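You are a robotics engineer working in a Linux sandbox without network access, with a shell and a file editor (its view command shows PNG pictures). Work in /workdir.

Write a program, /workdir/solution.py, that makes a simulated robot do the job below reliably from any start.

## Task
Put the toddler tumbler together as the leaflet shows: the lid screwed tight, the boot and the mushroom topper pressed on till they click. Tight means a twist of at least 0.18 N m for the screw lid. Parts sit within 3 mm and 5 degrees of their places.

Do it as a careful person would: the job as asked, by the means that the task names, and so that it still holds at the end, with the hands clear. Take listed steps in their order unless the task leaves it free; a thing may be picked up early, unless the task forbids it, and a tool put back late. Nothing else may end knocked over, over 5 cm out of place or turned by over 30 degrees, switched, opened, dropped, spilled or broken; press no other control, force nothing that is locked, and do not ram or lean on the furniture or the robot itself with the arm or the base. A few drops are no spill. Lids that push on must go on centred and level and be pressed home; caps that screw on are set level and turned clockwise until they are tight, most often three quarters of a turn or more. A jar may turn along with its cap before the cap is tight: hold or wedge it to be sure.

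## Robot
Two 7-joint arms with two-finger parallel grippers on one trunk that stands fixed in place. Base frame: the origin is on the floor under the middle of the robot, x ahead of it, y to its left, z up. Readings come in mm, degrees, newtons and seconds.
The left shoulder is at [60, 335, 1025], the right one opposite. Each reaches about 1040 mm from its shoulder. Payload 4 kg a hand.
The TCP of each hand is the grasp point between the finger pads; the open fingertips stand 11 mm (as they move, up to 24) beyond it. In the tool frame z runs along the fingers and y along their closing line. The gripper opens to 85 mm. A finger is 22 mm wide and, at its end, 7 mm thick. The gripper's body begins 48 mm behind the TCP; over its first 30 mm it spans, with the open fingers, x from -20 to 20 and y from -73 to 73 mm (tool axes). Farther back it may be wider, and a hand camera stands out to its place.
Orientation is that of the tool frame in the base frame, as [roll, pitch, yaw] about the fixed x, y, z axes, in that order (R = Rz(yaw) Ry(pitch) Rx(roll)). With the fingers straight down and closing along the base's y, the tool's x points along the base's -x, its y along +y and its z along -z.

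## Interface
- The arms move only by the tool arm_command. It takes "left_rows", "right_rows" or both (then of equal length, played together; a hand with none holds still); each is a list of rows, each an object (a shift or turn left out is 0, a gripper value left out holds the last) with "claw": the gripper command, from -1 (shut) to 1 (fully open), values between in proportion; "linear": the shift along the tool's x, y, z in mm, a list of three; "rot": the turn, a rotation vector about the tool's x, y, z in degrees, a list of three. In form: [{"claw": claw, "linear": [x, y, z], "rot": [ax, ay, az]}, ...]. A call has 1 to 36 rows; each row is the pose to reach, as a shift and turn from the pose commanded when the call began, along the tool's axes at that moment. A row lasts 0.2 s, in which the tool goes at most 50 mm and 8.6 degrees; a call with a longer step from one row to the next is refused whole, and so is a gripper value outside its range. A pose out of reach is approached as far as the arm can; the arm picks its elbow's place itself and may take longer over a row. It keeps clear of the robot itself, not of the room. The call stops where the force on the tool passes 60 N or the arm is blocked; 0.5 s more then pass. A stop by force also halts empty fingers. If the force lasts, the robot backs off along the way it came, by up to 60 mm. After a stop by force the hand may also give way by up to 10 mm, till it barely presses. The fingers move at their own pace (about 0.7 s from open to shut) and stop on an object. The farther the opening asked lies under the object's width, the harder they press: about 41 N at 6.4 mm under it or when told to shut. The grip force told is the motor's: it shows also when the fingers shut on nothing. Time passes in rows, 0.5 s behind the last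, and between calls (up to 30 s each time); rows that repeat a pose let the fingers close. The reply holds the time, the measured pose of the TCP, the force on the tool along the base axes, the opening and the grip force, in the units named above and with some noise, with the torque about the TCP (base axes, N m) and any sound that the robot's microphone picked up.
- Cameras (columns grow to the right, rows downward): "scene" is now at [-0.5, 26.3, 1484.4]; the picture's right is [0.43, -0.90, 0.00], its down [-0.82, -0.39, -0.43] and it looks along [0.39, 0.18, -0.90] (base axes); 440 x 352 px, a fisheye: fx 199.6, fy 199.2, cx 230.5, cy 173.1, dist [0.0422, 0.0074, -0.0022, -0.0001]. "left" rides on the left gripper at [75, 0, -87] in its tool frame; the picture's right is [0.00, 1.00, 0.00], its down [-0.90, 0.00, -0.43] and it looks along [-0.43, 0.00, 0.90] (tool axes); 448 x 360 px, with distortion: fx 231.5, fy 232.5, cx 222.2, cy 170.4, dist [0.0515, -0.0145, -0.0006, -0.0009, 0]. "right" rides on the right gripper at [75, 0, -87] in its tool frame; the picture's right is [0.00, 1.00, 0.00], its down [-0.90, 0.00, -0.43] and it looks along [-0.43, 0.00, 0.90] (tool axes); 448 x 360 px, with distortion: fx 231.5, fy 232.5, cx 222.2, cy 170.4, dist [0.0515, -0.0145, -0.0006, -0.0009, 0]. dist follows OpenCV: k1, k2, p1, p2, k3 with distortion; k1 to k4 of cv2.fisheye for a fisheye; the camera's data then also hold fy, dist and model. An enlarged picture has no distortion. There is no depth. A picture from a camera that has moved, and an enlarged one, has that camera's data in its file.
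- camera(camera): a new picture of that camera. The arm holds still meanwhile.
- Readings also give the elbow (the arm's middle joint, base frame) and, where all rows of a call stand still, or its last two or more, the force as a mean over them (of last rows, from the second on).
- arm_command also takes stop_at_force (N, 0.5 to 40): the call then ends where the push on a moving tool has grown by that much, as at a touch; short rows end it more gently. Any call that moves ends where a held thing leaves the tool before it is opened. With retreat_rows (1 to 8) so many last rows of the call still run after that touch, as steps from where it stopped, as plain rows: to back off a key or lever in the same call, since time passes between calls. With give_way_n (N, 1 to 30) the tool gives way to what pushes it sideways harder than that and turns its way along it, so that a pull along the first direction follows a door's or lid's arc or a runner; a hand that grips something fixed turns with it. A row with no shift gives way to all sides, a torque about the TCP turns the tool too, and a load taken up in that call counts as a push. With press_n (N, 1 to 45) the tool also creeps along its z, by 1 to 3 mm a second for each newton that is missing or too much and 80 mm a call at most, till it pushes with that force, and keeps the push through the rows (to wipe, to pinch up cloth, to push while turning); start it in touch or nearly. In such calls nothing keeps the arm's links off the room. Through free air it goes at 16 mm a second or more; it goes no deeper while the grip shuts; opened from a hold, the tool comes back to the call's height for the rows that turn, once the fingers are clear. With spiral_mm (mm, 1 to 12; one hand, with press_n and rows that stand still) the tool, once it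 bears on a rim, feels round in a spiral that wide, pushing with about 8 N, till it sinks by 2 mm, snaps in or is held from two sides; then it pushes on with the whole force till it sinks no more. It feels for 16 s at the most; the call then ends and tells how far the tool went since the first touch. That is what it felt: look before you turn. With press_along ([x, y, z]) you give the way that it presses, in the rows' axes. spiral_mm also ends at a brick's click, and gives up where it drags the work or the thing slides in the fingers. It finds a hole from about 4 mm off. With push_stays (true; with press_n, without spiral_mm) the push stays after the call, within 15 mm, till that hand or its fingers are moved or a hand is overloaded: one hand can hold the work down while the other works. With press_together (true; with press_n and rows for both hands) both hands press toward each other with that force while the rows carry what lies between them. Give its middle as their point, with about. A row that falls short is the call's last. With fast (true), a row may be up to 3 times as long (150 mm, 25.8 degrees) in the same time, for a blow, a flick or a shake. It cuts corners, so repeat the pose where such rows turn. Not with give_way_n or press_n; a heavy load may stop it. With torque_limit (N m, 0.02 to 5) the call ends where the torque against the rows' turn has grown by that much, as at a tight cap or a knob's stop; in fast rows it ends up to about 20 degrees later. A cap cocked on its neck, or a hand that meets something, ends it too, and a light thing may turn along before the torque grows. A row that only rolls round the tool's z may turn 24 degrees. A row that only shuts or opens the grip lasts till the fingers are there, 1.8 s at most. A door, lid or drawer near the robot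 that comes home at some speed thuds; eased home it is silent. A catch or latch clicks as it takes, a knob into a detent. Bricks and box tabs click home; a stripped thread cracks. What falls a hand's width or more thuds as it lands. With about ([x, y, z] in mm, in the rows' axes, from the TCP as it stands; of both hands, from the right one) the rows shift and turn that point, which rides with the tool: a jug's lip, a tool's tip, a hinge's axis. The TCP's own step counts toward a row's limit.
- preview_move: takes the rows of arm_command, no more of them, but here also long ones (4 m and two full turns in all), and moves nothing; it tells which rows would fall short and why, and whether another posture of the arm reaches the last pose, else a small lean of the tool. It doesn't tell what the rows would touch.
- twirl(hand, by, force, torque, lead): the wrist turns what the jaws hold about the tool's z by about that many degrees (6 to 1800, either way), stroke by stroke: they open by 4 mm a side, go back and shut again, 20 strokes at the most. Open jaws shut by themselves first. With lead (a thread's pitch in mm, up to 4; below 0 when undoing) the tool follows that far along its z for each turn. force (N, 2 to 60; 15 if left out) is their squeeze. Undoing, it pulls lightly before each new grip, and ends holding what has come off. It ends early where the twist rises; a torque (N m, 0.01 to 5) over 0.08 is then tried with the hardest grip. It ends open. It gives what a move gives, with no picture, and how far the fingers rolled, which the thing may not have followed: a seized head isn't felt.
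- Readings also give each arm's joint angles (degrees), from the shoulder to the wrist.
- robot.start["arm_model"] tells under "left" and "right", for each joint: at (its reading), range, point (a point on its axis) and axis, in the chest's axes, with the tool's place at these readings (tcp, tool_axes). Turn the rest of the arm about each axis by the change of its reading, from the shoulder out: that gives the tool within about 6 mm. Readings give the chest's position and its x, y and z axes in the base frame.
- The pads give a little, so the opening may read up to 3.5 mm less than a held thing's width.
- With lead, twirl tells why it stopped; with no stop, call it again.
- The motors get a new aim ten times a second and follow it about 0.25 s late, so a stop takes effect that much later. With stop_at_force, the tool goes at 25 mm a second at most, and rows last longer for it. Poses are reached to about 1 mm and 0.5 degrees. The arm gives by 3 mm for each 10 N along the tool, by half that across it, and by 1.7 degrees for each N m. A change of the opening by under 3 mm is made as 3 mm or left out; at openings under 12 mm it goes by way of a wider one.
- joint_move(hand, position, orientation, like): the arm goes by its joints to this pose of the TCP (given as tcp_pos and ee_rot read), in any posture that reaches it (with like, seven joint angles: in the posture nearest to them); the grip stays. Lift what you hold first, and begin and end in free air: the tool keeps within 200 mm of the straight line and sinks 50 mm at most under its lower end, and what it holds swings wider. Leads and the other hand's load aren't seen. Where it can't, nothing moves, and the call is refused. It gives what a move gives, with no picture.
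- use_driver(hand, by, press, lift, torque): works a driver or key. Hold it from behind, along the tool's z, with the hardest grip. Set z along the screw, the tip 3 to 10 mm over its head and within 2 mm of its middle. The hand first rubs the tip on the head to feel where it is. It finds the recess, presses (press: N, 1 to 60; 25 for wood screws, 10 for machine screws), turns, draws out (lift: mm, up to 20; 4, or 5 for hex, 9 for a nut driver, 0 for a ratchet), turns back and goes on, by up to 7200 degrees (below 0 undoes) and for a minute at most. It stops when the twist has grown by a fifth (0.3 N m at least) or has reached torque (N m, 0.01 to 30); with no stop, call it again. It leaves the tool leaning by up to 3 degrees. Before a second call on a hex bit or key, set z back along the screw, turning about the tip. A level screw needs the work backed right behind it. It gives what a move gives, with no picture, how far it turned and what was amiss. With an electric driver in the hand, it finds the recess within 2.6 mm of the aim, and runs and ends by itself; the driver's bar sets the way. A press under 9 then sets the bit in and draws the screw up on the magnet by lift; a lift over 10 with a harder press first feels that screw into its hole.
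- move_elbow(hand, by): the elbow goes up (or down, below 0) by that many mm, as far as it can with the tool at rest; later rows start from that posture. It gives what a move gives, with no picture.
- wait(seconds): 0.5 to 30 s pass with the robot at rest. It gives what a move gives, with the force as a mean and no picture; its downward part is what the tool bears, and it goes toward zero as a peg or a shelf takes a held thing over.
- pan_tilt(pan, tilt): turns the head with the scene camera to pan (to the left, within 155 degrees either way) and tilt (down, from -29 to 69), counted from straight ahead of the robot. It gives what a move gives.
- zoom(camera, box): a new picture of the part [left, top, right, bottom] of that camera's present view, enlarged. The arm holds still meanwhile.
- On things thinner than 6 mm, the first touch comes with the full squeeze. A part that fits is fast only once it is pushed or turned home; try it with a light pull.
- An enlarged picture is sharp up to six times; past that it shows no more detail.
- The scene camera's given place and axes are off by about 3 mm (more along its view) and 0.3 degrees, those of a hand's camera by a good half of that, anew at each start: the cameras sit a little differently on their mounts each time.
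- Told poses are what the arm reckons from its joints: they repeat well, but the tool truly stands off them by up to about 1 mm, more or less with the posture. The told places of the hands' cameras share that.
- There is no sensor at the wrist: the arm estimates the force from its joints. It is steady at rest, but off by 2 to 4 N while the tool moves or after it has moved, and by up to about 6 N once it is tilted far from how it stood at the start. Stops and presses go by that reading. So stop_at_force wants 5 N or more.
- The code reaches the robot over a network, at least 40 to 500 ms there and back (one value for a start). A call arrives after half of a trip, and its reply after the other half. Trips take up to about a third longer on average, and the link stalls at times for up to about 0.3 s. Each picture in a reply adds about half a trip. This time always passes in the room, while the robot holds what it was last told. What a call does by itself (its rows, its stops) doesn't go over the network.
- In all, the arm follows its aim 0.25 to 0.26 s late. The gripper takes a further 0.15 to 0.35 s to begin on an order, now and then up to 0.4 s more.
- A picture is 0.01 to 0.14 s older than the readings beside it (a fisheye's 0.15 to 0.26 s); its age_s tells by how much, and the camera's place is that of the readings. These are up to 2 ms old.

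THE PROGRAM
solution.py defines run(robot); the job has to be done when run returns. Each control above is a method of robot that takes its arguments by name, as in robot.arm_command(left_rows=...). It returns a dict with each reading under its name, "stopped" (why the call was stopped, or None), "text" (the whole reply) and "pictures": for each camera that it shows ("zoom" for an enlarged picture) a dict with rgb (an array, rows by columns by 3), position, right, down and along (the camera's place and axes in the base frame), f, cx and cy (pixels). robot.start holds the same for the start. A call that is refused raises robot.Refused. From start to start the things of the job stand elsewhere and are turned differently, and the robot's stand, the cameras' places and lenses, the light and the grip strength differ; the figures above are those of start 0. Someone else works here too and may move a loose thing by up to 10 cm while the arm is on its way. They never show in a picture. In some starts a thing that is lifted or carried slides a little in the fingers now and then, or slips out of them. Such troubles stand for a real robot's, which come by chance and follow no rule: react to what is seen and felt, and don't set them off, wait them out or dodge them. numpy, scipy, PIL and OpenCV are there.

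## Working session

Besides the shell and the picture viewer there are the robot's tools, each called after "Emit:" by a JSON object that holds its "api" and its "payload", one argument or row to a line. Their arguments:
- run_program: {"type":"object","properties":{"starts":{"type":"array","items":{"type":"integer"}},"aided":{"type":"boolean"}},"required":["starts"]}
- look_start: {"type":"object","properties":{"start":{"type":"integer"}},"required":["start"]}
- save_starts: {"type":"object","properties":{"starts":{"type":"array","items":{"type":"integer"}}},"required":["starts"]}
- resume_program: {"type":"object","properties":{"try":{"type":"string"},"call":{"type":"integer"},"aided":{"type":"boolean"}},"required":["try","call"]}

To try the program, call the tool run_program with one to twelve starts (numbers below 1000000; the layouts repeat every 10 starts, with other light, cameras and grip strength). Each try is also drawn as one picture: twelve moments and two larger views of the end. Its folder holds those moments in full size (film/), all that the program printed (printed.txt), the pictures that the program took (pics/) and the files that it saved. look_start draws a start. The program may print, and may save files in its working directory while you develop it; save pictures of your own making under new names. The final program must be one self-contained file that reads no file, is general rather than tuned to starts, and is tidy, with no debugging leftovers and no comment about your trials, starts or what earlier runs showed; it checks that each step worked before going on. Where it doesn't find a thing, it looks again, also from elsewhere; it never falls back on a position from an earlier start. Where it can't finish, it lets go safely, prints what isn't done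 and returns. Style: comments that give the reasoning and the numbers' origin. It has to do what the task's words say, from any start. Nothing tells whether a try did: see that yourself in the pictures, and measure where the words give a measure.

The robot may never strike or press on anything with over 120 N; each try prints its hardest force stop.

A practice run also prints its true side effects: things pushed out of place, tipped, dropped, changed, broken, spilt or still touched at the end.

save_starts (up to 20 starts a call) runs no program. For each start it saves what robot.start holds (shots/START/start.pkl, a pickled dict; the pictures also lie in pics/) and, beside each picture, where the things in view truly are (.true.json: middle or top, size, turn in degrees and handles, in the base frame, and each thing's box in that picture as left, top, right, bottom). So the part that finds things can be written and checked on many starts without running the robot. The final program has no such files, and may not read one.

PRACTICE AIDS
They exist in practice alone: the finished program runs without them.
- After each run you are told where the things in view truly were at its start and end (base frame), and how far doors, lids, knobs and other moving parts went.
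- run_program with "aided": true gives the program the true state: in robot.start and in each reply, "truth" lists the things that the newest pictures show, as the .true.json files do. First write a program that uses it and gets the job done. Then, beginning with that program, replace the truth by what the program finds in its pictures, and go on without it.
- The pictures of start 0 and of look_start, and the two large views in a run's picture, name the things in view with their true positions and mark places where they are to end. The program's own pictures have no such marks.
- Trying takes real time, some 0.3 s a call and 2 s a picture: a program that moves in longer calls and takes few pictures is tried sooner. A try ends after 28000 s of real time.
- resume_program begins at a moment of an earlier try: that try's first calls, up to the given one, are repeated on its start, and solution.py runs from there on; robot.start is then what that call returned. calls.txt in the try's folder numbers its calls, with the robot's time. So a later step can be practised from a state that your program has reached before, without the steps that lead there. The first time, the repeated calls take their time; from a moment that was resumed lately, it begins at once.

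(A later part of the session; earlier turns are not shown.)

```bash
cd /workdir && cat src/f_handle.py
```

```text
# ---------------------------------------------------------------------- finding and fetching

Grip = namedtuple("Grip", "cost width past frame")
Plan = namedtuple("Plan", "hand width run opening posture")
BACK = 75.0  # the hand starts this far back along its fingers, where its camera sees the part
SPARE = 18.0  # and opens this much wider than the part; half as much where it is crowded
CLOSE_UP = (3, 3, 0.3, 0.3, 0.3, 0)  # how far off a part may be for a close look to find it again
IN_HAND = (2.5, 0.7, 2.5, 1.5, 4, 1.5)  # a load shifts along the pads and turns between them


def pinch(cost, width, past, frame):
    """A grip from a frame's +z side, along its y; the fingertips reach past its origin."""
    return Grip(cost, width, past, frame @ DOWN @ shift(z=past - fingertip(width)))


def round_grips(width, past, *choices):
    """Grips across a round part: height, the hand's tilt from the part's axis, and cost.

    With a negative tilt the hand's camera rides underneath, and sees more of the seat. The large
    tilts are for a part that has fallen over.
    """
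    return [pinch(cost, width, past, shift(z=height) @ turn(Y, tilt)) for height, tilt, cost in choices]


def small_grips(width, past, height):
    return round_grips(width, past, *[(height, tilt, (abs(tilt + 15) / 45) ** 1.5)
                                      for tilt in (-20, 0, -40, 20, 40, *range(60, 141, 10),
                                                   *range(-60, -141, -10))])


def ring_grips():
    """Across a handle: at its root, where the pads just fit, or else lower down or at its tip."""
    grips = []
    for side, flip in product((0, 180), (0, 180)):
        for tilt in (-120, -90, -70, -55, -40, -25, -10, 10, 25, 40, 55, 70, 90, 120):
            # Flipped, the camera looks away from the ring.
            frame = turn(Z, side) @ shift(x=43.5) @ turn(X, tilt) @ turn(Z, flip)
            grips.append(pinch((abs(abs(tilt) - 30) / 35) ** 2 + flip / 150, 8.2, 10, frame))
        for tilt in (-140, -125, -110, -90, -70, -50, 50, 70, 90, 110, 125, 140):
            frame = turn(Z, side) @ shift(64, 0, -22) @ turn(Y, -10) @ turn(Z, 90 + flip)
            grips.append(pinch(2.0, 8.2, 10, frame @ turn(Y, tilt)))
        for spin, tilt in product((0, 90), (-130, 130, 180)):
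            frame = turn(Z, side) @ shift(57, 0, -55) @ turn(Y, 23) @ turn(Z, spin + flip)
            grips.append(pinch(4.0, 8.2, 10, frame @ turn(Y, tilt)))
    return grips


GRIPS = {
    "boot": small_grips(65, 8, 18),
    # The palm has to clear the mouth, so the steeper grips sit higher.
    "tumbler": round_grips(58, 14, (80, 65, 0), (80, -65, 0.2), (75, 80, 0.5), (100, 50, 0.5),
                           (100, -50, 0.5), (100, 30, 1), (100, -30, 1), (100, 0, 1), (75, 95, 2),
                           (70, 115, 3), (70, -115, 3),
                           *product((15, 45, 100), (-130, -90, 90, 130), [4])),
    "ring": ring_grips(),
    "lid": small_grips(57, 7, 12),
    "straw": round_grips(8, 10, *[(170, tilt, (abs(tilt + 25) / 60) ** 2)
                                  for tilt in (-90, -75, -60, -45, -30, -15, 0, 20, 45, 75, 90)],
                         *product((10, 50, 95, 140, 178), [*range(-150, -29, 15), *range(30, 151, 15)], [4])),
    # The topper is about as high as it is wide: where it is hemmed in, it can be taken askew.
    "topper": small_grips(29, 8, 14) + [
        pinch(6, 29, 8, shift(z=14) @ turn(X, skew) @ turn(Y, tilt))
        for skew, tilt in product((-60, -30, 30, 60, 90), range(0, 360, 30))],
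}
# Silicone parts are squeezed by only so much: a full grip would squash them out of shape.
SQUEEZE = {"boot": 8.0, "topper": 6.0}
# Tilts at which a part can be let go on the table. A hand turns a small part by some 110 degrees
# at a time, so one that has fallen on its head is first laid on its side.
SET_DOWN = {"boot": (0, 20, 40, 90), "tumbler": (0, 90), "ring": (66.8, 180),
            "lid": (0, 20, 40, 90, 180), "straw": (90,), "topper": (0, 15, 65, 70, 75, 122, 180)}
FIXTURES = ("leaflet", "stand", "holder")


def surround(points, margin):
    return corners(points.min(0) - margin, points.max(0) + margin)


def upper_part(name, T, margin):
    """A region round the top 90 mm of a part, which is all that shows of it on the cup."""
    points = apply(T, SHAPES[name].skin)
    return surround(points[points[:, 2] > points[:, 2].max() - 90], margin)


def as_held(name, T):
    """The fingers centre a round part at pose T; its x is then taken along their closing line."""
    if name == "ring":
        return T
    return shift(y=-apply(T, SHAPES[name].middle)[1]) @ T @ turn(Z, heading(T[1]))


def crowding(room):
    return (max(22 - room, 0) / 12) ** 2


class Handler(Rig):
    """Finds things on the table, picks them up and puts them down."""

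    def __init__(self, robot):
        super().__init__(robot)
        self.seated = []  # the parts that make up the cup so far
        self.perched = set()  # parts that rest askew on the cup
        self.fumbles = 0  # goes at fitting the part that is held

    def bodies(self, but=()):
        """All the things as they are taken to be, for a fit to tell what hides what."""
        return ([Body(SHAPES[name], T) for name, T in self.things.items() if name not in but]
                + [Body(SHAPES[load.name], load.pose, None, hand)
                   for hand, load in self.loads.items() if load.name not in but])

    def find(self, views, name, guesses, doubt, carrier=None, least=0.5):
        """The best pose of a thing that is fitted from each of some guesses, if it shows."""
        bodies = [Body(SHAPES[name], T, doubt, carrier) for T in guesses]
        for body in bodies:
            fit(views, [body] + self.bodies([name]))
        best = max(bodies, key=lambda body: body.support(least))
        return best.pose if best.shows(least) else None

    def cup(self):
        """The parts that stand together. The boot on its own is still a loose part."""
        parts = self.seated + list(self.perched)
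        return parts if len(parts) > 1 else []

    def shift_cup(self, by):
        for name in self.seated + list(self.perched):
            self.things[name] = shift(*by[:2]) @ self.things[name]

    def find_cup(self, view, known):
        """Follow the half-built cup if it has been moved, and its handles if it was turned."""
        cup = search(view, "cup", known, self.edges)
        if cup is not None and norm((cup - self.things["boot"])[:2, 3]) > 10:
            self.shift_cup((cup - self.things["boot"])[:3, 3])
            if "ring" in self.seated:
                turns = [self.things["ring"] @ turn(Z, yaw) for yaw in range(0, 180, 10)]
                ring = self.find([view], "ring", turns, (0, 0, 0, 0, 0, 6), least=0.3)
                self.things["ring"] = turns[0] if ring is None else ring

    def take_stock(self, view, names):
        """Update the named things from a view. One that doesn't show keeps its last place."""
        cup = self.cup()
        known = {load.name: self.tool[hand] @ load.pose for hand, load in self.loads.items()}
        known.update({name: T for name, T in self.things.items() if name not in (*names, *cup)})
        if "tumbler" in self.seated and "boot" in names:
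            self.find_cup(view, known)
        known.update({name: self.things[name] for name in cup})
        # Plain things come first, as they cover up what might pass for the faint, white lid.
        for name in FIXTURES + ("tumbler", "boot", "ring", "topper", "straw", "lid"):
            if name in names and name not in known:
                T = search(view, name, known, self.edges)
                if T is not None:
                    known[name] = self.things[name] = T

    def survey(self, wanted):
        """Look over the table from the head, and with a hand for what is hidden from there."""
        view = self.view("scene", *[corners((470, y - 230, TABLE), (1050, y + 230, TABLE))
                                    for y in (410, 0, -410)])
        if self.room.pop("unseen", None):
            self.edges = table_edges(view)
        self.take_stock(view, FIXTURES + PARTS)
        for x, y in product((600, 800), (0, 260, -260, 460, -460)):
            missing = [name for name in wanted if name not in self.things and not self.holding(name)]
            if not missing:
                break
            options = [(0, hand, [tool]) for hand in HANDS if hand not in self.loads
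                       for _, tool in self.viewpoints(hand, (x, y, TABLE), (340,), (55, 70))]
            try:
                hand, _ = self.go(options, "look over the table")
            except Setback:
                continue
            self.take_stock(self.view(hand, shift(x, y, TABLE)[:3, 3] + circle(170, 0)), missing)
            self.park(hand)

    def watch(self, hands, point, bodies, across=np.zeros(2), elevations=(15, 30, 45)):
        """Train a hand's camera on a point, to see some bodies there and along a direction."""
        options = []
        for hand in hands:
            centres, radii = self.arm_balls(OTHER[hand])
            balls = centres[radii > 0], radii[radii > 0]
            for eye, tool in self.viewpoints(hand, point, (200, 270), elevations):
                away = norm(eye[:3, 3] - point)
                sight = Sight(eye, 2 * away, (100, 80), (200, 160), self.tool, balls)
                shown = [len(outline(sight, body, bodies)[0]) for body in bodies if body.doubt]
                cost = 3 * (unit(eye[:2, 2]) @ across) ** 2 + away / 200 - eye[2, 2]
                options.append((cost, shown, hand, [tool]))
        most = np.max([option[1] for option in options], axis=0) + 1 if options else 1
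        return self.go([(cost + 3 * (1 - min(shown / most)), hand, run)
                        for cost, shown, hand, run in options], "take a close look")[0]

    def watch_part(self, name, T, **options):
        """Train the better placed hand's camera on a part that is thought to be at pose T."""
        return self.watch(HANDS, upper_part(name, T, 0).mean(0),
                          [Body(SHAPES[name], T, IN_HAND)] + self.bodies([name]), **options)

    def holding(self, name):
        return next((hand for hand, load in self.loads.items() if load.name == name), None)

    def on_table(self, name):
        return apply(self.things[name], SHAPES[name].points)[:, 2].min() < TABLE + 3

    def look_closely(self, hand, name, margin=25):
        """Measure a loose part with a hand's camera; tells whether it lay about as thought."""
        old, shape = self.things[name], SHAPES[name]
        view = self.view(hand, surround(apply(old, shape.points), margin))
        others = {other: T for other, T in self.things.items() if other != name}
        # The search misses what is off the table, or seen end on with little of its colour.
        new = self.find([view], name, [old], CLOSE_UP)
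        anew = search(view, name, others, self.edges) if new is None or self.on_table(name) else None
        if anew is not None:
            new = anew if new is None else self.find([view], name, [new, anew], CLOSE_UP)
        if new is None:
            del self.things[name]
            self.perched.discard(name)
            raise Setback(f"the {name} is no longer where it was")
        by = (apply(new, shape.middle) - apply(old, shape.middle)) * (1, 1, 0)
        same = norm(by) < 15 and norm(rotvec(inv(old) @ new)) < 12
        if same and name not in self.perched:
            # That much is the head camera's error, and the neighbours share it.
            self.offset["scene"] += by @ camera_pose(self.lens["scene"])[:3, :3]
            for other in self.things:
                if other not in self.cup():
                    self.things[other] = shift(*by) @ self.things[other]
        self.things[name] = new
        return same

    def picks(self, name, grip, lift):
        """The free ways to take a part with a grip: cost, [start, grip, lifted] and opening."""
        T, shape = self.things[name], SHAPES[name]
        if name == "ring":
            spins = [0]
        elif abs(T[2, 2]) > 0.95 or abs(grip.frame[2, 1]) > 0.1:
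            spins = range(0, 360, 20)
        else:  # about the axis of a lying part: the closing line level, or slanted for more reach
            slants = (0,) if name == "straw" else (0, -12, 12, -24, 24)
            spins = [heading(T[2]) + side + slant for side in (0, 180) for slant in slants]
        for spin in spins:
            tool = T @ turn(Z, spin) @ grip.frame
            for spare in (SPARE, SPARE / 2) if tool[2, 2] < -0.2 else ():
                # Open or shut, the fingertips stay 1.5 mm over the table.
                balls = np.vstack([hand_balls(grip.width + spare), hand_balls(grip.width)[:24]])
                lowest = (apply(tool, balls[:, :3])[:, 2] - balls[:, 3]).min()
                short = max(TABLE + 1.5 - lowest, 0) / -tool[2, 2]
                at = tool @ shift(z=-short)
                run = [at @ shift(z=-BACK), at, shift(z=lift) @ at]
                clear = distance(shape.solids, apply(inv(T) @ at, balls[:-24, :3])) - balls[:-24, 3]
                # The pads have to cover the part's middle. On the thin straw their corners will do.
                if short > grip.past - 1.5 and name != "straw" or clear.min() < 1:
                    continue
                room = self.run_room(run, balls[:-24], (name, "table"))
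                if room > 2.5:
                    yield (crowding(room) + short / 5 + (angle(at[:3, 2], -Z) / 60) ** 4
                           + abs(at[2, 1]) * (name != "ring") + (spare < SPARE)), run, grip.width + spare
                    break

    def placings(self, name, held, width, goals, rise):
        """The free ways to set a load down: cost, hand and [above, down, backed off]."""
        wide, options = hand_balls(width + SPARE), []
        for cost, goal in goals:
            tool = goal @ inv(held)
            run = [shift(z=rise) @ tool, tool, tool @ shift(z=-BACK)]
            if self.hand_room(run[1:], wide, self.things).min() > 1:
                room = self.run_room(run, wide, (name, "table"))
                # A hand that leans over to the other's side leaves that no place to look from.
                options += [(cost + crowding(room) + 4 * max(side * tool[1, 2] + 0.15, 0), hand, run)
                            for hand, side in zip(HANDS, (1, -1)) if room > 2]
        return options

    def plan(self, name, goals, rise):
        """The hand, run, opening and posture that best suit both the picking and a goal."""
        skin = apply(self.things[name], SHAPES[name].skin)
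        lift = next((z for z in (45, 75, 110) if self.room_at(skin + z * Z, skip=[name]).min() > 22), 200)
        least, best = np.inf, None

        def postures(hand, options):
            return [(cost + extra, start, end, rest) for cost, *rest in options if cost < least
                    for ways in [self.ways(hand, rest[0])] if ways for start, end, extra in zip(*ways)]

        for grip in sorted(GRIPS[name], key=lambda grip: grip.cost):
            picks = list(self.picks(name, grip, lift)) if grip.cost < least else []
            if not picks:
                continue
            held = as_held(name, inv(min(picks, key=first)[1][1]) @ self.things[name])
            placings = self.placings(name, held, grip.width, goals, rise)
            for hand in HANDS:
                starts = placings and hand not in self.loads and postures(hand, picks)
                ends = starts and postures(hand, [(c, run) for c, h, run in placings if h == hand])
                if ends:
                    (costs, firsts, lasts, rest), (more, arrivals, _, _) = zip(*starts), zip(*ends)
                    # The less the joints turn with the load, the shorter and lower its way.
                    total = (np.add.outer(costs, more) + cdist(lasts, arrivals) / 150).min(1)
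                    total += grip.cost + norm(firsts - self.joints[hand], axis=1) / 500
                    total += self.whim(1) + self.whim(len(total))
                    i = total.argmin()
                    if total[i] < least:
                        least, best = total[i], Plan(hand, grip.width, *rest[i], firsts[i])
        return best

    def fetch(self, name, goals, rise):
        """Pick a part up in a way that lets it go to one of the goals; False if there is none."""
        # The head's picture is too coarse to be sure how a fallen part lies. So when that leads to
        # no plan, or has led to setbacks, a hand takes a look from above first.
        for looks in range(4):
            plan = None if self.setbacks > 1 and not looks else self.plan(name, goals, rise)
            if plan is None:
                if looks:
                    return False
                self.look_closely(self.watch_part(name, self.things[name], elevations=(50, 70)), name, 60)
                continue
            self.park(OTHER[plan.hand])
            self.grip(plan.hand, plan.opening)
            if not self.travel(plan.hand, plan.run[0], plan.posture):
                raise Setback(f"no free way to the {name}")
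            grip = inv(self.things[name]) @ plan.run[1]
            if self.look_closely(plan.hand, name):
                self.take(name, plan, self.things[name] @ grip)
                return True
        raise Setback(f"the {name} keeps moving")

    def last_look(self, hand, name, tool):
        """Make sure that a part is still there, just before the fingers go round it."""
        view = self.view(hand, apply(tool, corners((-35, -45, -10), (35, 45, 30))))
        if self.find([view], name, [self.things[name]], (1.5, 1.5, 1, 1, 1, 1), least=0.4) is None:
            raise Setback(f"the {name} was moved at the last moment")

    def take(self, name, plan, tool):
        hand, width, lift = plan.hand, plan.width, (plan.run[2] - plan.run[1])[2, 3]
        with self.visit(hand, plan.opening):
            if not self.move(hand, tool @ shift(z=-35), 5, stop_at_force=9):
                self.last_look(hand, name, tool)
                self.move(hand, tool, 4, stop_at_force=9)
            if norm((self.tool[hand] - tool)[:3, 3]) > 4:
                raise Setback(f"the fingers met something on their way to the {name}")
            squeeze = SQUEEZE.get(name, 0)
            self.grip(hand, width - squeeze if squeeze else 0)
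            # The pads give by up to 3.5 mm, and a rod that lies askew reads wider.
            if not (self.gripping[hand] and -4.7 - squeeze < self.opening[hand] - width < 5):
                raise Setback(f"the fingers didn't close on the {name}")
            held = as_held(name, inv(self.tool[hand]) @ self.things.pop(name))
            self.loads[hand], self.fumbles = Load(name, held, self.opening[hand]), 0
            self.perched.discard(name)
            self.move(hand, shift(z=lift) @ self.tool[hand], 12)

    def carry(self, hand, goals, rise):
        """Bring a load over the best of its goals; gives the run down and back off."""
        name, held, opening = self.loads[hand]
        options = self.placings(name, held, opening + SQUEEZE.get(name, 0), goals, rise)
        return self.go([o for o in options if o[1] == hand], f"bring the {name} to its place")[1]

    def lower(self, hand, tool):
        """Go down to a tool pose and 3 mm on, or till something bears; tells the height left."""
        end = shift(z=-3) @ tool
        while (self.tool[hand] - end)[2, 3] > 1.5:
            # In short stretches, each from the measured pose, so that no drift adds up. The
            # force is off by up to 4 N in motion, and the stop comes 0.25 s late.
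            left = max((self.tool[hand] - end)[2, 3] - 45, 0)
            if self.move(hand, shift(z=left) @ end, 2, stop_at_force=7) or not left:
                break
        return (self.tool[hand] - tool)[2, 3]

    def withdraw(self, hand, load):
        """Open the fingers from a load, and take them back."""
        self.grip(hand, load.opening + SQUEEZE.get(load.name, 0) + SPARE)
        self.move(hand, self.tool[hand] @ shift(z=-BACK), 15)
        self.booked[hand] = []

    def release(self, hand):
        load = self.loads.pop(hand)
        self.things[load.name] = self.tool[hand] @ load.pose
        self.withdraw(hand, load)

    def site_cost(self, name, places):
        """How badly places on the table suit a part: for reach, and for room all round."""
        near, far = np.sort([norm(places[:, :2] - arm.shoulder[:2], axis=1)
                             for arm in self.arms.values()], axis=0)
        # An upright hand over the topper reaches 670 mm from its shoulder. Both work at the boot.
        size = SHAPES[name].radius
        faults = [(near - 630) / 25, (far - 700) / 40 * (name == "boot"),
                  (self.edges[0] + 55 + size - places[:, 0]) / 25]
        for other, T in self.things.items():
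            if other != name:
                tall = other in ("straw", "stand", "leaflet", "boot")
                gap = distance(SHAPES[other].solids, apply(inv(T), places + 20 * Z)) - size
                faults.append((95 - gap) / 30 if tall else (35 - gap) / 12)
        return (np.maximum(faults, 0) ** 2).sum(0)

    def clear_spots(self, name, hands=HANDS):
        """Goals for putting a part down within each hand's reach, the more upright the better."""
        places = np.array(list(product(range(520, 721, 15), range(-450, 451, 15), [TABLE])))
        costs = (self.site_cost(name, places) + norm(places[:, :2] - (590, 0), axis=1) / 300
                 + self.whim(len(places)))
        best = {(costs + np.maximum(norm(places[:, :2] - self.arms[hand].shoulder[:2], axis=1) - 660, 0)
                 / 20).argmin() for hand in hands}
        shape = SHAPES[name]
        rests = [(tilt, shape.on_table(turn(X, side * tilt) @ shift(*-shape.middle)))
                 for tilt in SET_DOWN[name] for side in ((1, -1) if tilt else (1,))]
        return [(costs[i] + tilt / 20, shift(*places[i, :2]) @ turn(Z, yaw) @ rest)
                for i, (tilt, rest), yaw in product(best, rests, range(0, 360, 20))]

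    def put_down(self, hand):
        self.lower(hand, self.carry(hand, self.clear_spots(self.loads[hand].name, [hand]), 40)[1])
        self.release(hand)

    def can_take(self, name, **changes):
        """Whether a part could be picked up if some things stood elsewhere, or (None) were gone."""
        with self.suppose(**changes):
            return self.plan(name, self.clear_spots(name), 40) is not None

    def in_the_way(self, name):
        """The loose parts round one, nearest first, if it could be had without them."""
        skin = apply(self.things[name], SHAPES[name].skin)
        gaps = {other: distance(SHAPES[other].solids, apply(inv(T), skin)).min()
                for other, T in self.things.items() if other in PARTS and other not in [name, *self.cup()]}
        near = sorted((other for other in gaps if gaps[other] < 100), key=gaps.get)
        return near if near and self.can_take(name, **dict.fromkeys(near)) else []

    def relocate(self, name):
        """Move a part to a clear spot or, if it is hemmed in, a loose part beside it instead."""
        if (self.holding(name) or self.fetch(name, self.clear_spots(name), 40)
                or any(self.fetch(part, self.clear_spots(part), 40) for part in self.in_the_way(name))):
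            self.put_down(next(iter(self.loads)))
            return True
        return False
```

```bash
cd /workdir && cat src/c_vision.py
```

```text
# ------------------------------------------------------------------------------------ vision
# A colour is taken as (log R/G, log B/G) less that of the table top, which cancels shade and
# the camera's cast. Each class lies along its own direction in that plane; measured on the
# things: direction and spread in degrees, least and greatest distance from the table's colour.
COLOURS = {"teal": (175, 28, 0.22, 9), "purple": (67, 18, 0.35, 9), "pink": (31, 14, 0.28, 9),
           "red": (4, 13, 0.45, 9), "brown": (-36, 26, 0.15, 0.6), "yellow": (-83, 14, 0.35, 9),
           "white": (108, 45, 0.04, 0.25)}
TABLE_COLOUR = (0.07, -0.17)  # a camera's cast shifts it by 0.1 at the most


def ramp(value, width):
    """A soft step from 0 to 1 at zero."""
    return np.clip(0.5 + value / width, 0, 1)


def sample(image, uv):
    """Values of an image at pixel positions, an array of rows by columns by 2."""
    return cv2.remap(image, uv.astype(np.float32), None, cv2.INTER_LINEAR)


class Sight:
    """A camera without distortion, and where the hands were when it looked.

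    frames: the tool poses by hand; the base frame is added under None
    balls: centres and radii of what the arms take up
    """

    def __init__(self, camera, f, centre, size, frames, balls):
        self.camera, self.f, self.centre, self.size = camera, f, np.array(centre), np.array(size)
        self.frames, self.balls = {None: np.eye(4), **frames}, balls

    def project(self, points):
        p = apply(inv(self.camera), points)
        return self.f * p[..., :2] / np.maximum(p[..., 2:], 1) + self.centre

    def rays(self, uv):
        xy = (np.asarray(uv) - self.centre) / self.f
        return unit(np.concatenate([xy, np.ones_like(xy[..., :1])], -1) @ self.camera[:3, :3].T)

    def ground(self, uv, height=TABLE):
        """Where the rays through pixels come down to a height."""
        rays, eye = self.rays(uv), self.camera[:3, 3]
        return eye + rays * (height - eye[2]) / np.minimum(rays[..., 2:], -0.01)

    def pixels(self):
        return np.dstack(np.meshgrid(*map(np.arange, self.size)))

    def scale(self, point):
        """Pixels per mm at a point."""
        return self.f / max(apply(inv(self.camera), point)[2], 30)


class View(Sight):
    """An enlarged picture; doubt is how far its camera may stand from the told place."""

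    def __init__(self, rgb, camera, f, centre, frames, balls, doubt):
        super().__init__(camera, f, centre, rgb.shape[1::-1], frames, balls)
        self.rgb, self.doubt = rgb, doubt
        soft = cv2.GaussianBlur(rgb.astype(np.float32), (0, 0), 1.0) + 4
        chroma = np.log(soft[..., ::2] / soft[..., 1:2]) - TABLE_COLOUR
        bare = (norm(chroma, axis=2) < 0.25) & (soft[..., 1] > 60)
        if bare.mean() > 0.05:
            chroma -= np.median(chroma[bare], 0)
        hue, depth = np.degrees(np.arctan2(chroma[..., 1], chroma[..., 0])), norm(chroma, axis=2)
        self.like = {name: (ramp(spread - np.abs((hue - way + 180) % 360 - 180), 8)
                            * ramp(depth - least, least / 2) * (depth < most)).astype(np.float32)
                     for name, (way, spread, least, most) in COLOURS.items()}
        self.like["white"] *= soft[..., 1] > 70
        self.bare = (depth < 0.12) & (self.like["white"] < 0.5) & (soft[..., 1] > 40)
        # Contrast per pixel, as a share of the brightness there.
        level = 8 * (soft.mean(2, keepdims=True) + 30)
        gx, gy = (cv2.Sobel(soft, -1, *way) / level for way in ((1, 0), (0, 1)))
        self.slopes = np.dstack([(gx * gx).sum(2), (gx * gy).sum(2), (gy * gy).sum(2)])

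    def edge(self, colour, uv, normal):
        """Contrast across a line at these pixels, and how well that suits a piece's outline."""
        nx, ny = normal[..., 0], normal[..., 1]
        xx, xy, yy = np.moveaxis(sample(self.slopes, uv), -1, 0)
        contrast = np.sqrt(np.maximum(nx * nx * xx + 2 * nx * ny * xy + ny * ny * yy, 0))
        # Grain gives about 0.005. Slopes that run another way belong to some other edge.
        score = contrast / (contrast + 0.03) * (contrast ** 2 / (xx + yy + 1e-9)) ** 2
        if colour in COLOURS:
            inside, outside = (sample(self.like[colour], uv + s * 2.5 * normal) for s in (-1, 1))
            score *= np.maximum(inside - outside, 0)
        return contrast, score

    def paint(self, shape, T, canvas, scale=1.0, origin=0.0, value=None):
        """Draw a thing's silhouette: by default 1 where it has its colour, else 2."""
        eye = apply(inv(T), self.camera[:3, 3])
        for colour, points in sorted(shape.pieces, key=lambda piece: -norm(piece[1].mean(0) - eye)):
            uv = (self.project(apply(T, points)) + 0.5) * scale - 0.5 - origin
            cv2.fillConvexPoly(canvas, cv2.convexHull((uv * 8).astype(np.int32)),
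                               value or (1 if colour == shape.pieces[0][0] else 2), shift=3)
        return canvas


class Body:
    """A thing as a fit sees it.

    carrier: the hand in whose tool frame the pose is given, or None for the base frame
    doubt: how far off that pose may be, along and about the carrier's axes; None: it stays
    After a fit, seen tells for each view how many mm of outline should show, and what share does.
    """

    def __init__(self, shape, T, doubt=None, carrier=None):
        self.shape, self.pose, self.doubt, self.carrier = shape, T, doubt, carrier
        self.seen, self.pivot, self.modes = [], None, None

    def place(self, view):
        return view.frames[self.carrier] @ self.pose

    def support(self, least=0.5):
        """The length of outline that shows beyond the least share."""
        length, share = np.array(self.seen).T
        return length @ (share - least) * (length.sum() > self.shape.radius)

    def shows(self, least=0.5):
        return self.support(least) > 0

    def errors(self, view, point):
        """After a fit: how each independent error, at its likely size, would move a point."""
        frame = view.frames[self.carrier]
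        lever = apply(inv(frame), point) - self.pivot
        return frame[:3, :3] @ (self.modes[:3] + np.radians(np.cross(self.modes[3:].T, lever)).T)


def entry(faces, eye, rays):
    """How far rays go before they enter a convex piece; infinite where they miss it."""
    speed, gap = rays @ faces[:, :3].T, faces[:, :3] @ eye + faces[:, 3]
    t = -gap / np.where(np.abs(speed) < 1e-9, 1e-9, speed)
    near, far = np.where(speed < 0, t, 0).max(1), np.where(speed < 0, np.inf, t).min(1)
    return np.where(near < far, near, np.inf)


def outline(view, body, others, spacing=5.0):
    """Points (part frame) of the edges that a view should show, their normals and colours."""
    shape, T, eye = body.shape, body.place(view), view.camera[:3, 3]
    loops = []
    for colour, points in shape.pieces:
        uv = view.project(apply(T, points)).astype(np.float32)
        loops.append((colour, points[cv2.convexHull(uv, returnPoints=False)[:, 0]], 0.7))
    # Rims lie a little inside their piece, so that may come up to 4 mm before them.
    loops += [("rim", circle(r, z), 4.0) for r, z, side in shape.rims
              if side * unit(apply(inv(T), eye) - z * Z)[2] > 0.15]
    found = []
    for index, (colour, loop, slack) in enumerate(loops):
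        loop = np.vstack([loop, loop[:1]])
        uv = view.project(apply(T, loop))
        along = np.append(0, np.cumsum(norm(np.diff(uv, axis=0), axis=1)))
        at = np.arange(spacing / 2, min(along[-1], 5000), spacing)
        points = np.column_stack([np.interp(at, along, c) for c in loop.T])
        normal = unit(np.diff(uv, axis=0)[np.searchsorted(along, at) - 1] @ [[0, -1], [1, 0]])
        found.append((points, normal, np.full(len(at), colour, "U8"),
                      np.full(len(at), index), np.full(len(at), slack)))
    points, normal, colours, piece, slack = (np.concatenate(a) for a in zip(*found))
    uv = view.project(apply(T, points))
    keep = ((uv > 5) & (uv < view.size - 5)).all(1) & (apply(inv(view.camera) @ T, points)[:, 2] > 20)

    # What counts is the ray just outside the edge: it has to get past everything nearer, and
    # must not end on more of the same colour.
    rays, depth = view.rays(uv + 2 * normal), norm(apply(T, points) - eye, axis=1)
    for other in [body] + [b for b in others if b is not body]:
        P = other.place(view)
        if not (norm(np.cross(apply(P, other.shape.middle) - eye, rays), axis=1)
                < other.shape.radius).any():
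            continue
        for index, faces in enumerate(other.shape.faces):
            t = entry(faces, apply(inv(P), eye), rays @ P[:3, :3])
            same = (colours == other.shape.pieces[index][0]) & (colours != "grey")
            keep &= np.where(same, np.isinf(t), t > depth - slack) | (other is body) & (piece == index)
    centres, radii = view.balls
    ahead = rays @ (centres - eye).T
    beside = np.sqrt(np.maximum(((centres - eye) ** 2).sum(1) - ahead ** 2, 0))
    keep &= ~((beside < radii + 1.5) & (ahead > radii) & (ahead < depth[:, None] + 3)).any(1)
    return points[keep], normal[keep], colours[keep]


def find_edges(view, uv, normal, colours, roam, reach):
    """How far along its normal each outline point finds its edge, and how good that edge is.

    The outline first slides as a whole, by up to roam pixels, to where it suits best; each point
    then looks reach pixels to either side.
    """
    def scores(at):
        contrast, score = np.zeros((2,) + at.shape[:2])
        for colour in set(colours):
            i = colours == colour
            contrast[i], score[i] = view.edge(colour, at[i], normal[i, None])
        return contrast, score

    slide = np.zeros(2)
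    if roam:
        steps = np.arange(-int(roam / 1.5), int(roam / 1.5) + 1) * 1.5
        slides = np.array(list(product(steps, steps)))
        total = scores(uv[:, None] + slides)[1].sum(0)
        slide = slides[(total * (1 - 0.15 * (norm(slides, axis=1) / roam) ** 2)).argmax()]
    t = np.arange(-reach - 0.5, reach + 1, 0.5)
    contrast, score = scores((uv + slide)[:, None] + t[:, None] * normal[:, None])
    before, here, after = contrast[:, :-2], contrast[:, 1:-1], contrast[:, 2:]
    score = score[:, 1:-1] * (here >= np.maximum(before, after))
    best = np.arange(len(uv)), (score * np.exp(-(t[1:-1] / reach) ** 2)).argmax(1)
    peak = (after - before)[best] / np.maximum((2 * here - before - after)[best], 1e-9) / 4
    return t[1:-1][best[1]] + np.clip(peak, -0.5, 0.5) + normal @ slide, score[best]


def fit(views, bodies):
    """Move the doubtful bodies till their outlines lie on the edges in all views.

    Unknowns besides the poses: a shift of each camera, so that things in one picture are placed
    well against each other, and how much too fat each outline is drawn, so that a small error of
    size isn't taken for one of distance.
    """
    free = [b for b in bodies if b.doubt is not None]
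    pairs = list(product(range(len(views)), range(len(free))))
    sigma = np.concatenate([b.doubt for b in free] + [[v.doubt] * 3 for v in views]
                           + [[0.25] * len(pairs)]) + 1e-3
    x, cameras, starts = np.zeros(len(sigma)), [v.camera for v in views], [b.pose for b in free]
    # A loose thing turns about its middle, a held one about the grip.
    pivots = [np.zeros(3) if b.carrier else apply(b.pose, b.shape.middle) for b in free]
    information = prior = np.diag(sigma ** -2.0)
    for round_, reach in enumerate((7, 7, 5, 3, 3, 2)):
        rows = []
        for body in free:
            body.seen = []
        for k, (v, b) in enumerate(pairs):
            view, body = views[v], free[b]
            points, normal, colours = outline(view, body, bodies)
            if len(points) < 4:
                body.seen.append((0, 0))
                continue
            scale = view.scale(apply(body.place(view), points.mean(0)))
            roam = min(2.5 * scale * (max(body.doubt[:3]) + view.doubt), 60) if round_ == 0 else 0
            points = apply(body.pose, points)
            M = inv(view.camera) @ view.frames[body.carrier]
            p = apply(M, points)
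            miss, score = find_edges(view, view.f * p[:, :2] / p[:, 2:] + view.centre,
                                     normal, colours, roam, reach + 0.5)
            # Change of the miss with a point's motion, in the camera's axes and the carrier's.
            push = np.column_stack([normal, -(normal * p[:, :2]).sum(1) / p[:, 2]]) * view.f / p[:, 2:]
            along = push @ M[:3, :3]
            J = np.zeros((len(p), len(x)))
            J[:, 6 * b:6 * b + 6] = np.hstack(
                [along, np.radians(np.cross(points - pivots[b] - x[6 * b:6 * b + 3], along))])
            J[:, 6 * len(free) + 3 * v:][:, :3] = -push
            miss += J @ x
            J[:, k - len(pairs)] = scale
            rows.append((J, miss, np.minimum(score / 0.4, 1) ** 2))
            hit = (score > 0.15) & (np.abs(miss - J @ x) < 1.2 + 0.25 * scale)
            body.seen.append((len(p) * 5 / scale, hit.mean()))
        if not rows:
            break
        J, miss, trust = (np.concatenate(a) for a in zip(*rows))
        weight = trust
        for tolerance in (reach, reach / 2, reach / 3, reach / 3):
            # An edge is good to a pixel, and its neighbours' errors are much the same.
            A = J.T * weight / 2.0 ** 2
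            information = A @ J + prior
            x = np.linalg.solve(information, A @ miss)
            weight = trust / (1 + ((miss - J @ x) / tolerance) ** 2) ** 2
        for b, body in enumerate(free):
            step, spin = x[6 * b:6 * b + 3], x[6 * b + 3:6 * b + 6]
            body.pose = shift(*pivots[b] + step) @ turn(spin, 1) @ shift(*-pivots[b]) @ starts[b]
        for v, view in enumerate(views):
            view.camera = cameras[v] @ shift(*x[6 * len(free) + 3 * v:][:3])
    for view, camera in zip(views, cameras):
        view.camera = camera
    modes = inv(np.linalg.cholesky(information)).T
    for b, body in enumerate(free):
        body.pivot, body.modes = pivots[b], modes[6 * b:6 * b + 6]


def coloured(view, shape, searched):
    own = ((view.like[shape.colour] > 0.5) & searched).astype(np.uint8)
    return cv2.morphologyEx(own, cv2.MORPH_OPEN, np.ones((3, 3)))  # fringes have mixed colours


def spot(view, shape, searched):
    """Search the marked pixels for a thing on the table: pairs of score and rough Body.

    Its silhouette gains a point for each pixel of its own colour and loses one on bare table (its
    grey pieces less, as they mirror the table). Anything else might be in front of it, and counts
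    for nothing.
    """
    own = coloured(view, shape, searched)
    _, _, stats, middles = cv2.connectedComponentsWithStats(own)
    found = [[] for _ in shape.rests]
    for blob in 1 + np.argsort(-stats[1:, 4])[:3]:
        # Work at a size where the thing is 70 pixels across, with room for it all round the blob.
        size = shape.radius * view.scale(view.ground(middles[blob]))
        k = min(35 / size, 1.0)
        half = int(2.2 * size * k) + 4
        origin = np.round(middles[blob] * k) - half
        own_map, bare_map = (cv2.warpAffine(
            cv2.resize(m.astype(np.float32), None, fx=k, fy=k, interpolation=cv2.INTER_AREA),
            np.column_stack([np.eye(2), -origin]), (2 * half, 2 * half))
            for m in (own, view.bare & searched))

        def match(T):
            drawn = view.paint(shape, T, np.zeros(own_map.shape, np.uint8), k, origin)
            x, y, w, h = cv2.boundingRect(drawn)
            if w * h == 0:
                return 0.0, T
            drawn = drawn[y:y + h, x:x + w]
            _, score, _, corner = cv2.minMaxLoc(sum(
                cv2.matchTemplate(m, np.float32(points)[drawn], cv2.TM_CCORR)
                for m, points in ((own_map, (0, 1, 0)), (bare_map, (0, -1, -0.3)))))
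            here = apply(T, shape.middle)
            there = view.ground(view.project(here) + np.subtract(corner, (x, y)) / k, here[2])
            return score / k ** 2 * (score > 0.08 * drawn.astype(bool).sum()), shift(*there - here) @ T

        for (rest, turns), so_far in zip(shape.rests, found):
            at = view.ground(middles[blob], apply(rest, shape.middle)[2])
            for _ in range(2):  # the silhouette changes with the place
                matches = [match(shift(*at[:2]) @ turn(Z, yaw) @ rest) for yaw in turns]
                at = apply(max(matches, key=first)[1], shape.middle)
            so_far += matches
    top = max((score for matches in found for score, _ in matches), default=0)
    for i, matches in enumerate(found if top else ()):
        # End for end, a lying thing has much the same silhouette: its edges have to tell.
        best = max(matches, key=first)
        reverse = [m for m in matches if norm(rotvec(inv(best[1]) @ m[1])) > 120]
        for score, T in (best, max(reverse, key=first, default=(0, None))):
            if score > top / 2:
                # The coarser the picture, the more speaks for the usual way to lie.
                yield (score * (1 if i else 1 + 1.2 / view.scale(T[:3, 3]) ** 2),
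                       Body(shape, T, (4, 4, 0, 0, 0, 6 * (len(shape.rests[i][1]) > 1))))


def spot_straw(view, shape, searched, known):
    """The same for the straw, by the line that its 158 mm of pink draw in the picture."""
    def gap(T):
        return min((distance(SHAPES[name].solids, apply(inv(P) @ T, shape.skin)).min()
                    for name, P in known.items()), default=100)

    if "holder" in known:
        yield 3.0, Body(shape, known["holder"] @ shift(z=STRAW_IN_HOLDER), (3, 3, 0, 1, 1, 0))
    uv = view.pixels()[coloured(view, shape, searched) > 0].astype(np.float32)
    width = 8 * view.scale(view.ground(np.median(uv, axis=0))) if len(uv) else 1
    if len(uv) < 3 * width ** 2:
        return
    way, middle = cv2.fitLine(uv, cv2.DIST_L1, 0, 0.01, 0.01).reshape(2, 2)
    uv = uv[np.abs((uv - middle) @ (way[1], -way[0])) < 1.5 * width]
    way, middle = cv2.fitLine(uv, cv2.DIST_L2, 0, 0.01, 0.01).reshape(2, 2)
    ends = middle + np.percentile((uv - middle) @ way, (0.2, 99.8))[:, None] * way
    # Its top is the end where 30 mm of white follow the pink.
    beyond = ends[:, None] + np.outer((-1, 1), np.linspace(0.6, 3, 9))[..., None] * way * width
    odds = 0.7 * np.diff(sample(view.like["white"], beyond).mean(1))[0]
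    # Fallen, it lies flat on the table or on the holder, or has one end down and leans on something.
    rise = np.sin(np.radians([0, 0, *range(-70, 71)]))[:, None]
    height = TABLE + 4 + 188 * np.maximum(-rise, 0)
    height[1] += 46
    for (foot, top), score in ((ends, 1 + odds), (ends[::-1], 1 - odds)):
        feet, tops = view.ground(foot, height), view.ground(top, height + 158 * rise)
        poses = [shift(*at) @ swing(Z, unit(axis)) for at, axis in zip(feet, tops - feet)]
        excess = norm(tops - feet, axis=1) - 158
        for i, hidden in product(np.flatnonzero(excess[:2] < 8), (0, 1)):  # either end may be hidden
            T = poses[i] @ shift(z=hidden * excess[i])
            if gap(T) > -6 and (i == 0 or gap(T) < 6):
                yield 1.2 * score, Body(shape, T, (2, 2, 0, 0, 0, 2))
        for i in 2 + np.flatnonzero(np.diff(np.sign(excess[2:]))):
            yield score / (1 + (gap(poses[i]) / 12) ** 2), Body(shape, poses[i], (2, 2, 2, 2, 2, 2))


def table_edges(view):
    """Front, right and left edge of the table, from the largest patch of its colour."""
    _, labels, stats, _ = cv2.connectedComponentsWithStats(
        cv2.erode(view.bare.astype(np.uint8), np.ones((5, 5))))
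    x, y, _ = view.ground(view.pixels()[labels == 1 + stats[1:, 4].argmax()]).T
    # Medians over strips, as a wall of much the same colour may join the patch in places. The
    # table's front face has its colour too, and from above seems to add 12 mm. It is 1200 wide.
    front = np.median([x[abs(y - at) < 25].min(initial=600) for at in range(-300, 301, 50)]) + 12
    left = np.median([y[abs(x - at) < 15].max(initial=450) for at in range(520, 761, 30)])
    return front, left - 1200, left


def search(view, name, known, edges):
    """The pose of a thing on the table, if a view shows it among the known ones."""
    x, y, _ = np.moveaxis(view.ground(view.pixels()), 2, 0)
    covered = ((x < edges[0]) | (x > 1170) | (y < edges[1]) | (y > edges[2])).astype(np.uint8)
    for centre, radius in zip(*view.balls):
        if apply(inv(view.camera), centre)[2] > 1.2 * radius + 10:
            cv2.circle(covered, view.project(centre).astype(int).tolist(),
                       int((1.15 * radius + 2) * view.scale(centre)), 1, -1)
    # The leaflet's drawings, and the bright ends of tumbler and straw, would pass for parts.
    others = [Body(SHAPES[other], T) for other, T in known.items()]
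    for body in others:
        view.paint(body.shape, body.pose, covered, value=1)
    shape, choices = SHAPES[name], [(0, 0, None)]
    searched = cv2.dilate(covered, np.ones((5, 5))) == 0
    guesses = list(spot_straw(view, shape, searched, known) if name == "straw"
                   else spot(view, shape, searched))
    for propped in (False, True):
        for score, body in guesses:
            if propped:  # no way to lie flat suits well, so it may have come to rest on something
                score, body.doubt = 0.8 * score, (5, 5, 8, 12, 12, 8)
            for _ in range(4 if propped else 1):
                fit([view], [body] + others)
            drawn = (view.paint(shape, body.pose, np.zeros_like(covered)) == 1) & searched
            sunk = apply(body.pose, shape.points)[:, 2].min() < TABLE - 4
            if body.shows() and drawn.any() and not sunk:
                filled, (length, share) = view.like[shape.colour][drawn].mean(), body.seen[0]
                choices.append((score * filled * length * share ** 4, share, body.pose))
        _, share, T = max(choices, key=first)
        if share > 0.7 or name not in PARTS:
            break
    return T


def mosaic(pictures):
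    """Join enlargements of one camera's view: the picture, its focal length and its centre."""
    f = np.mean([p["f"] for p in pictures])
    spans = np.array([(np.array([(0, 0), p["rgb"].shape[1::-1]]) - (p["cx"], p["cy"])) * f / p["f"]
                      for p in pictures])
    low, high = spans[:, 0].min(0), spans[:, 1].max(0)
    rgb = np.zeros((*np.round(high - low).astype(int)[::-1], 3), np.uint8)
    for p, (corner, _) in zip(pictures, spans):
        cv2.warpAffine(p["rgb"], np.column_stack([np.eye(2) * f / p["f"], corner - low]),
                       rgb.shape[1::-1], rgb, borderMode=cv2.BORDER_TRANSPARENT)
    return rgb, f, -low


def camera_pose(picture):
    axes = np.column_stack([picture[k] for k in ("right", "down", "along")])
    return pose(Rotation.from_matrix(axes).as_matrix(), picture["position"])
```

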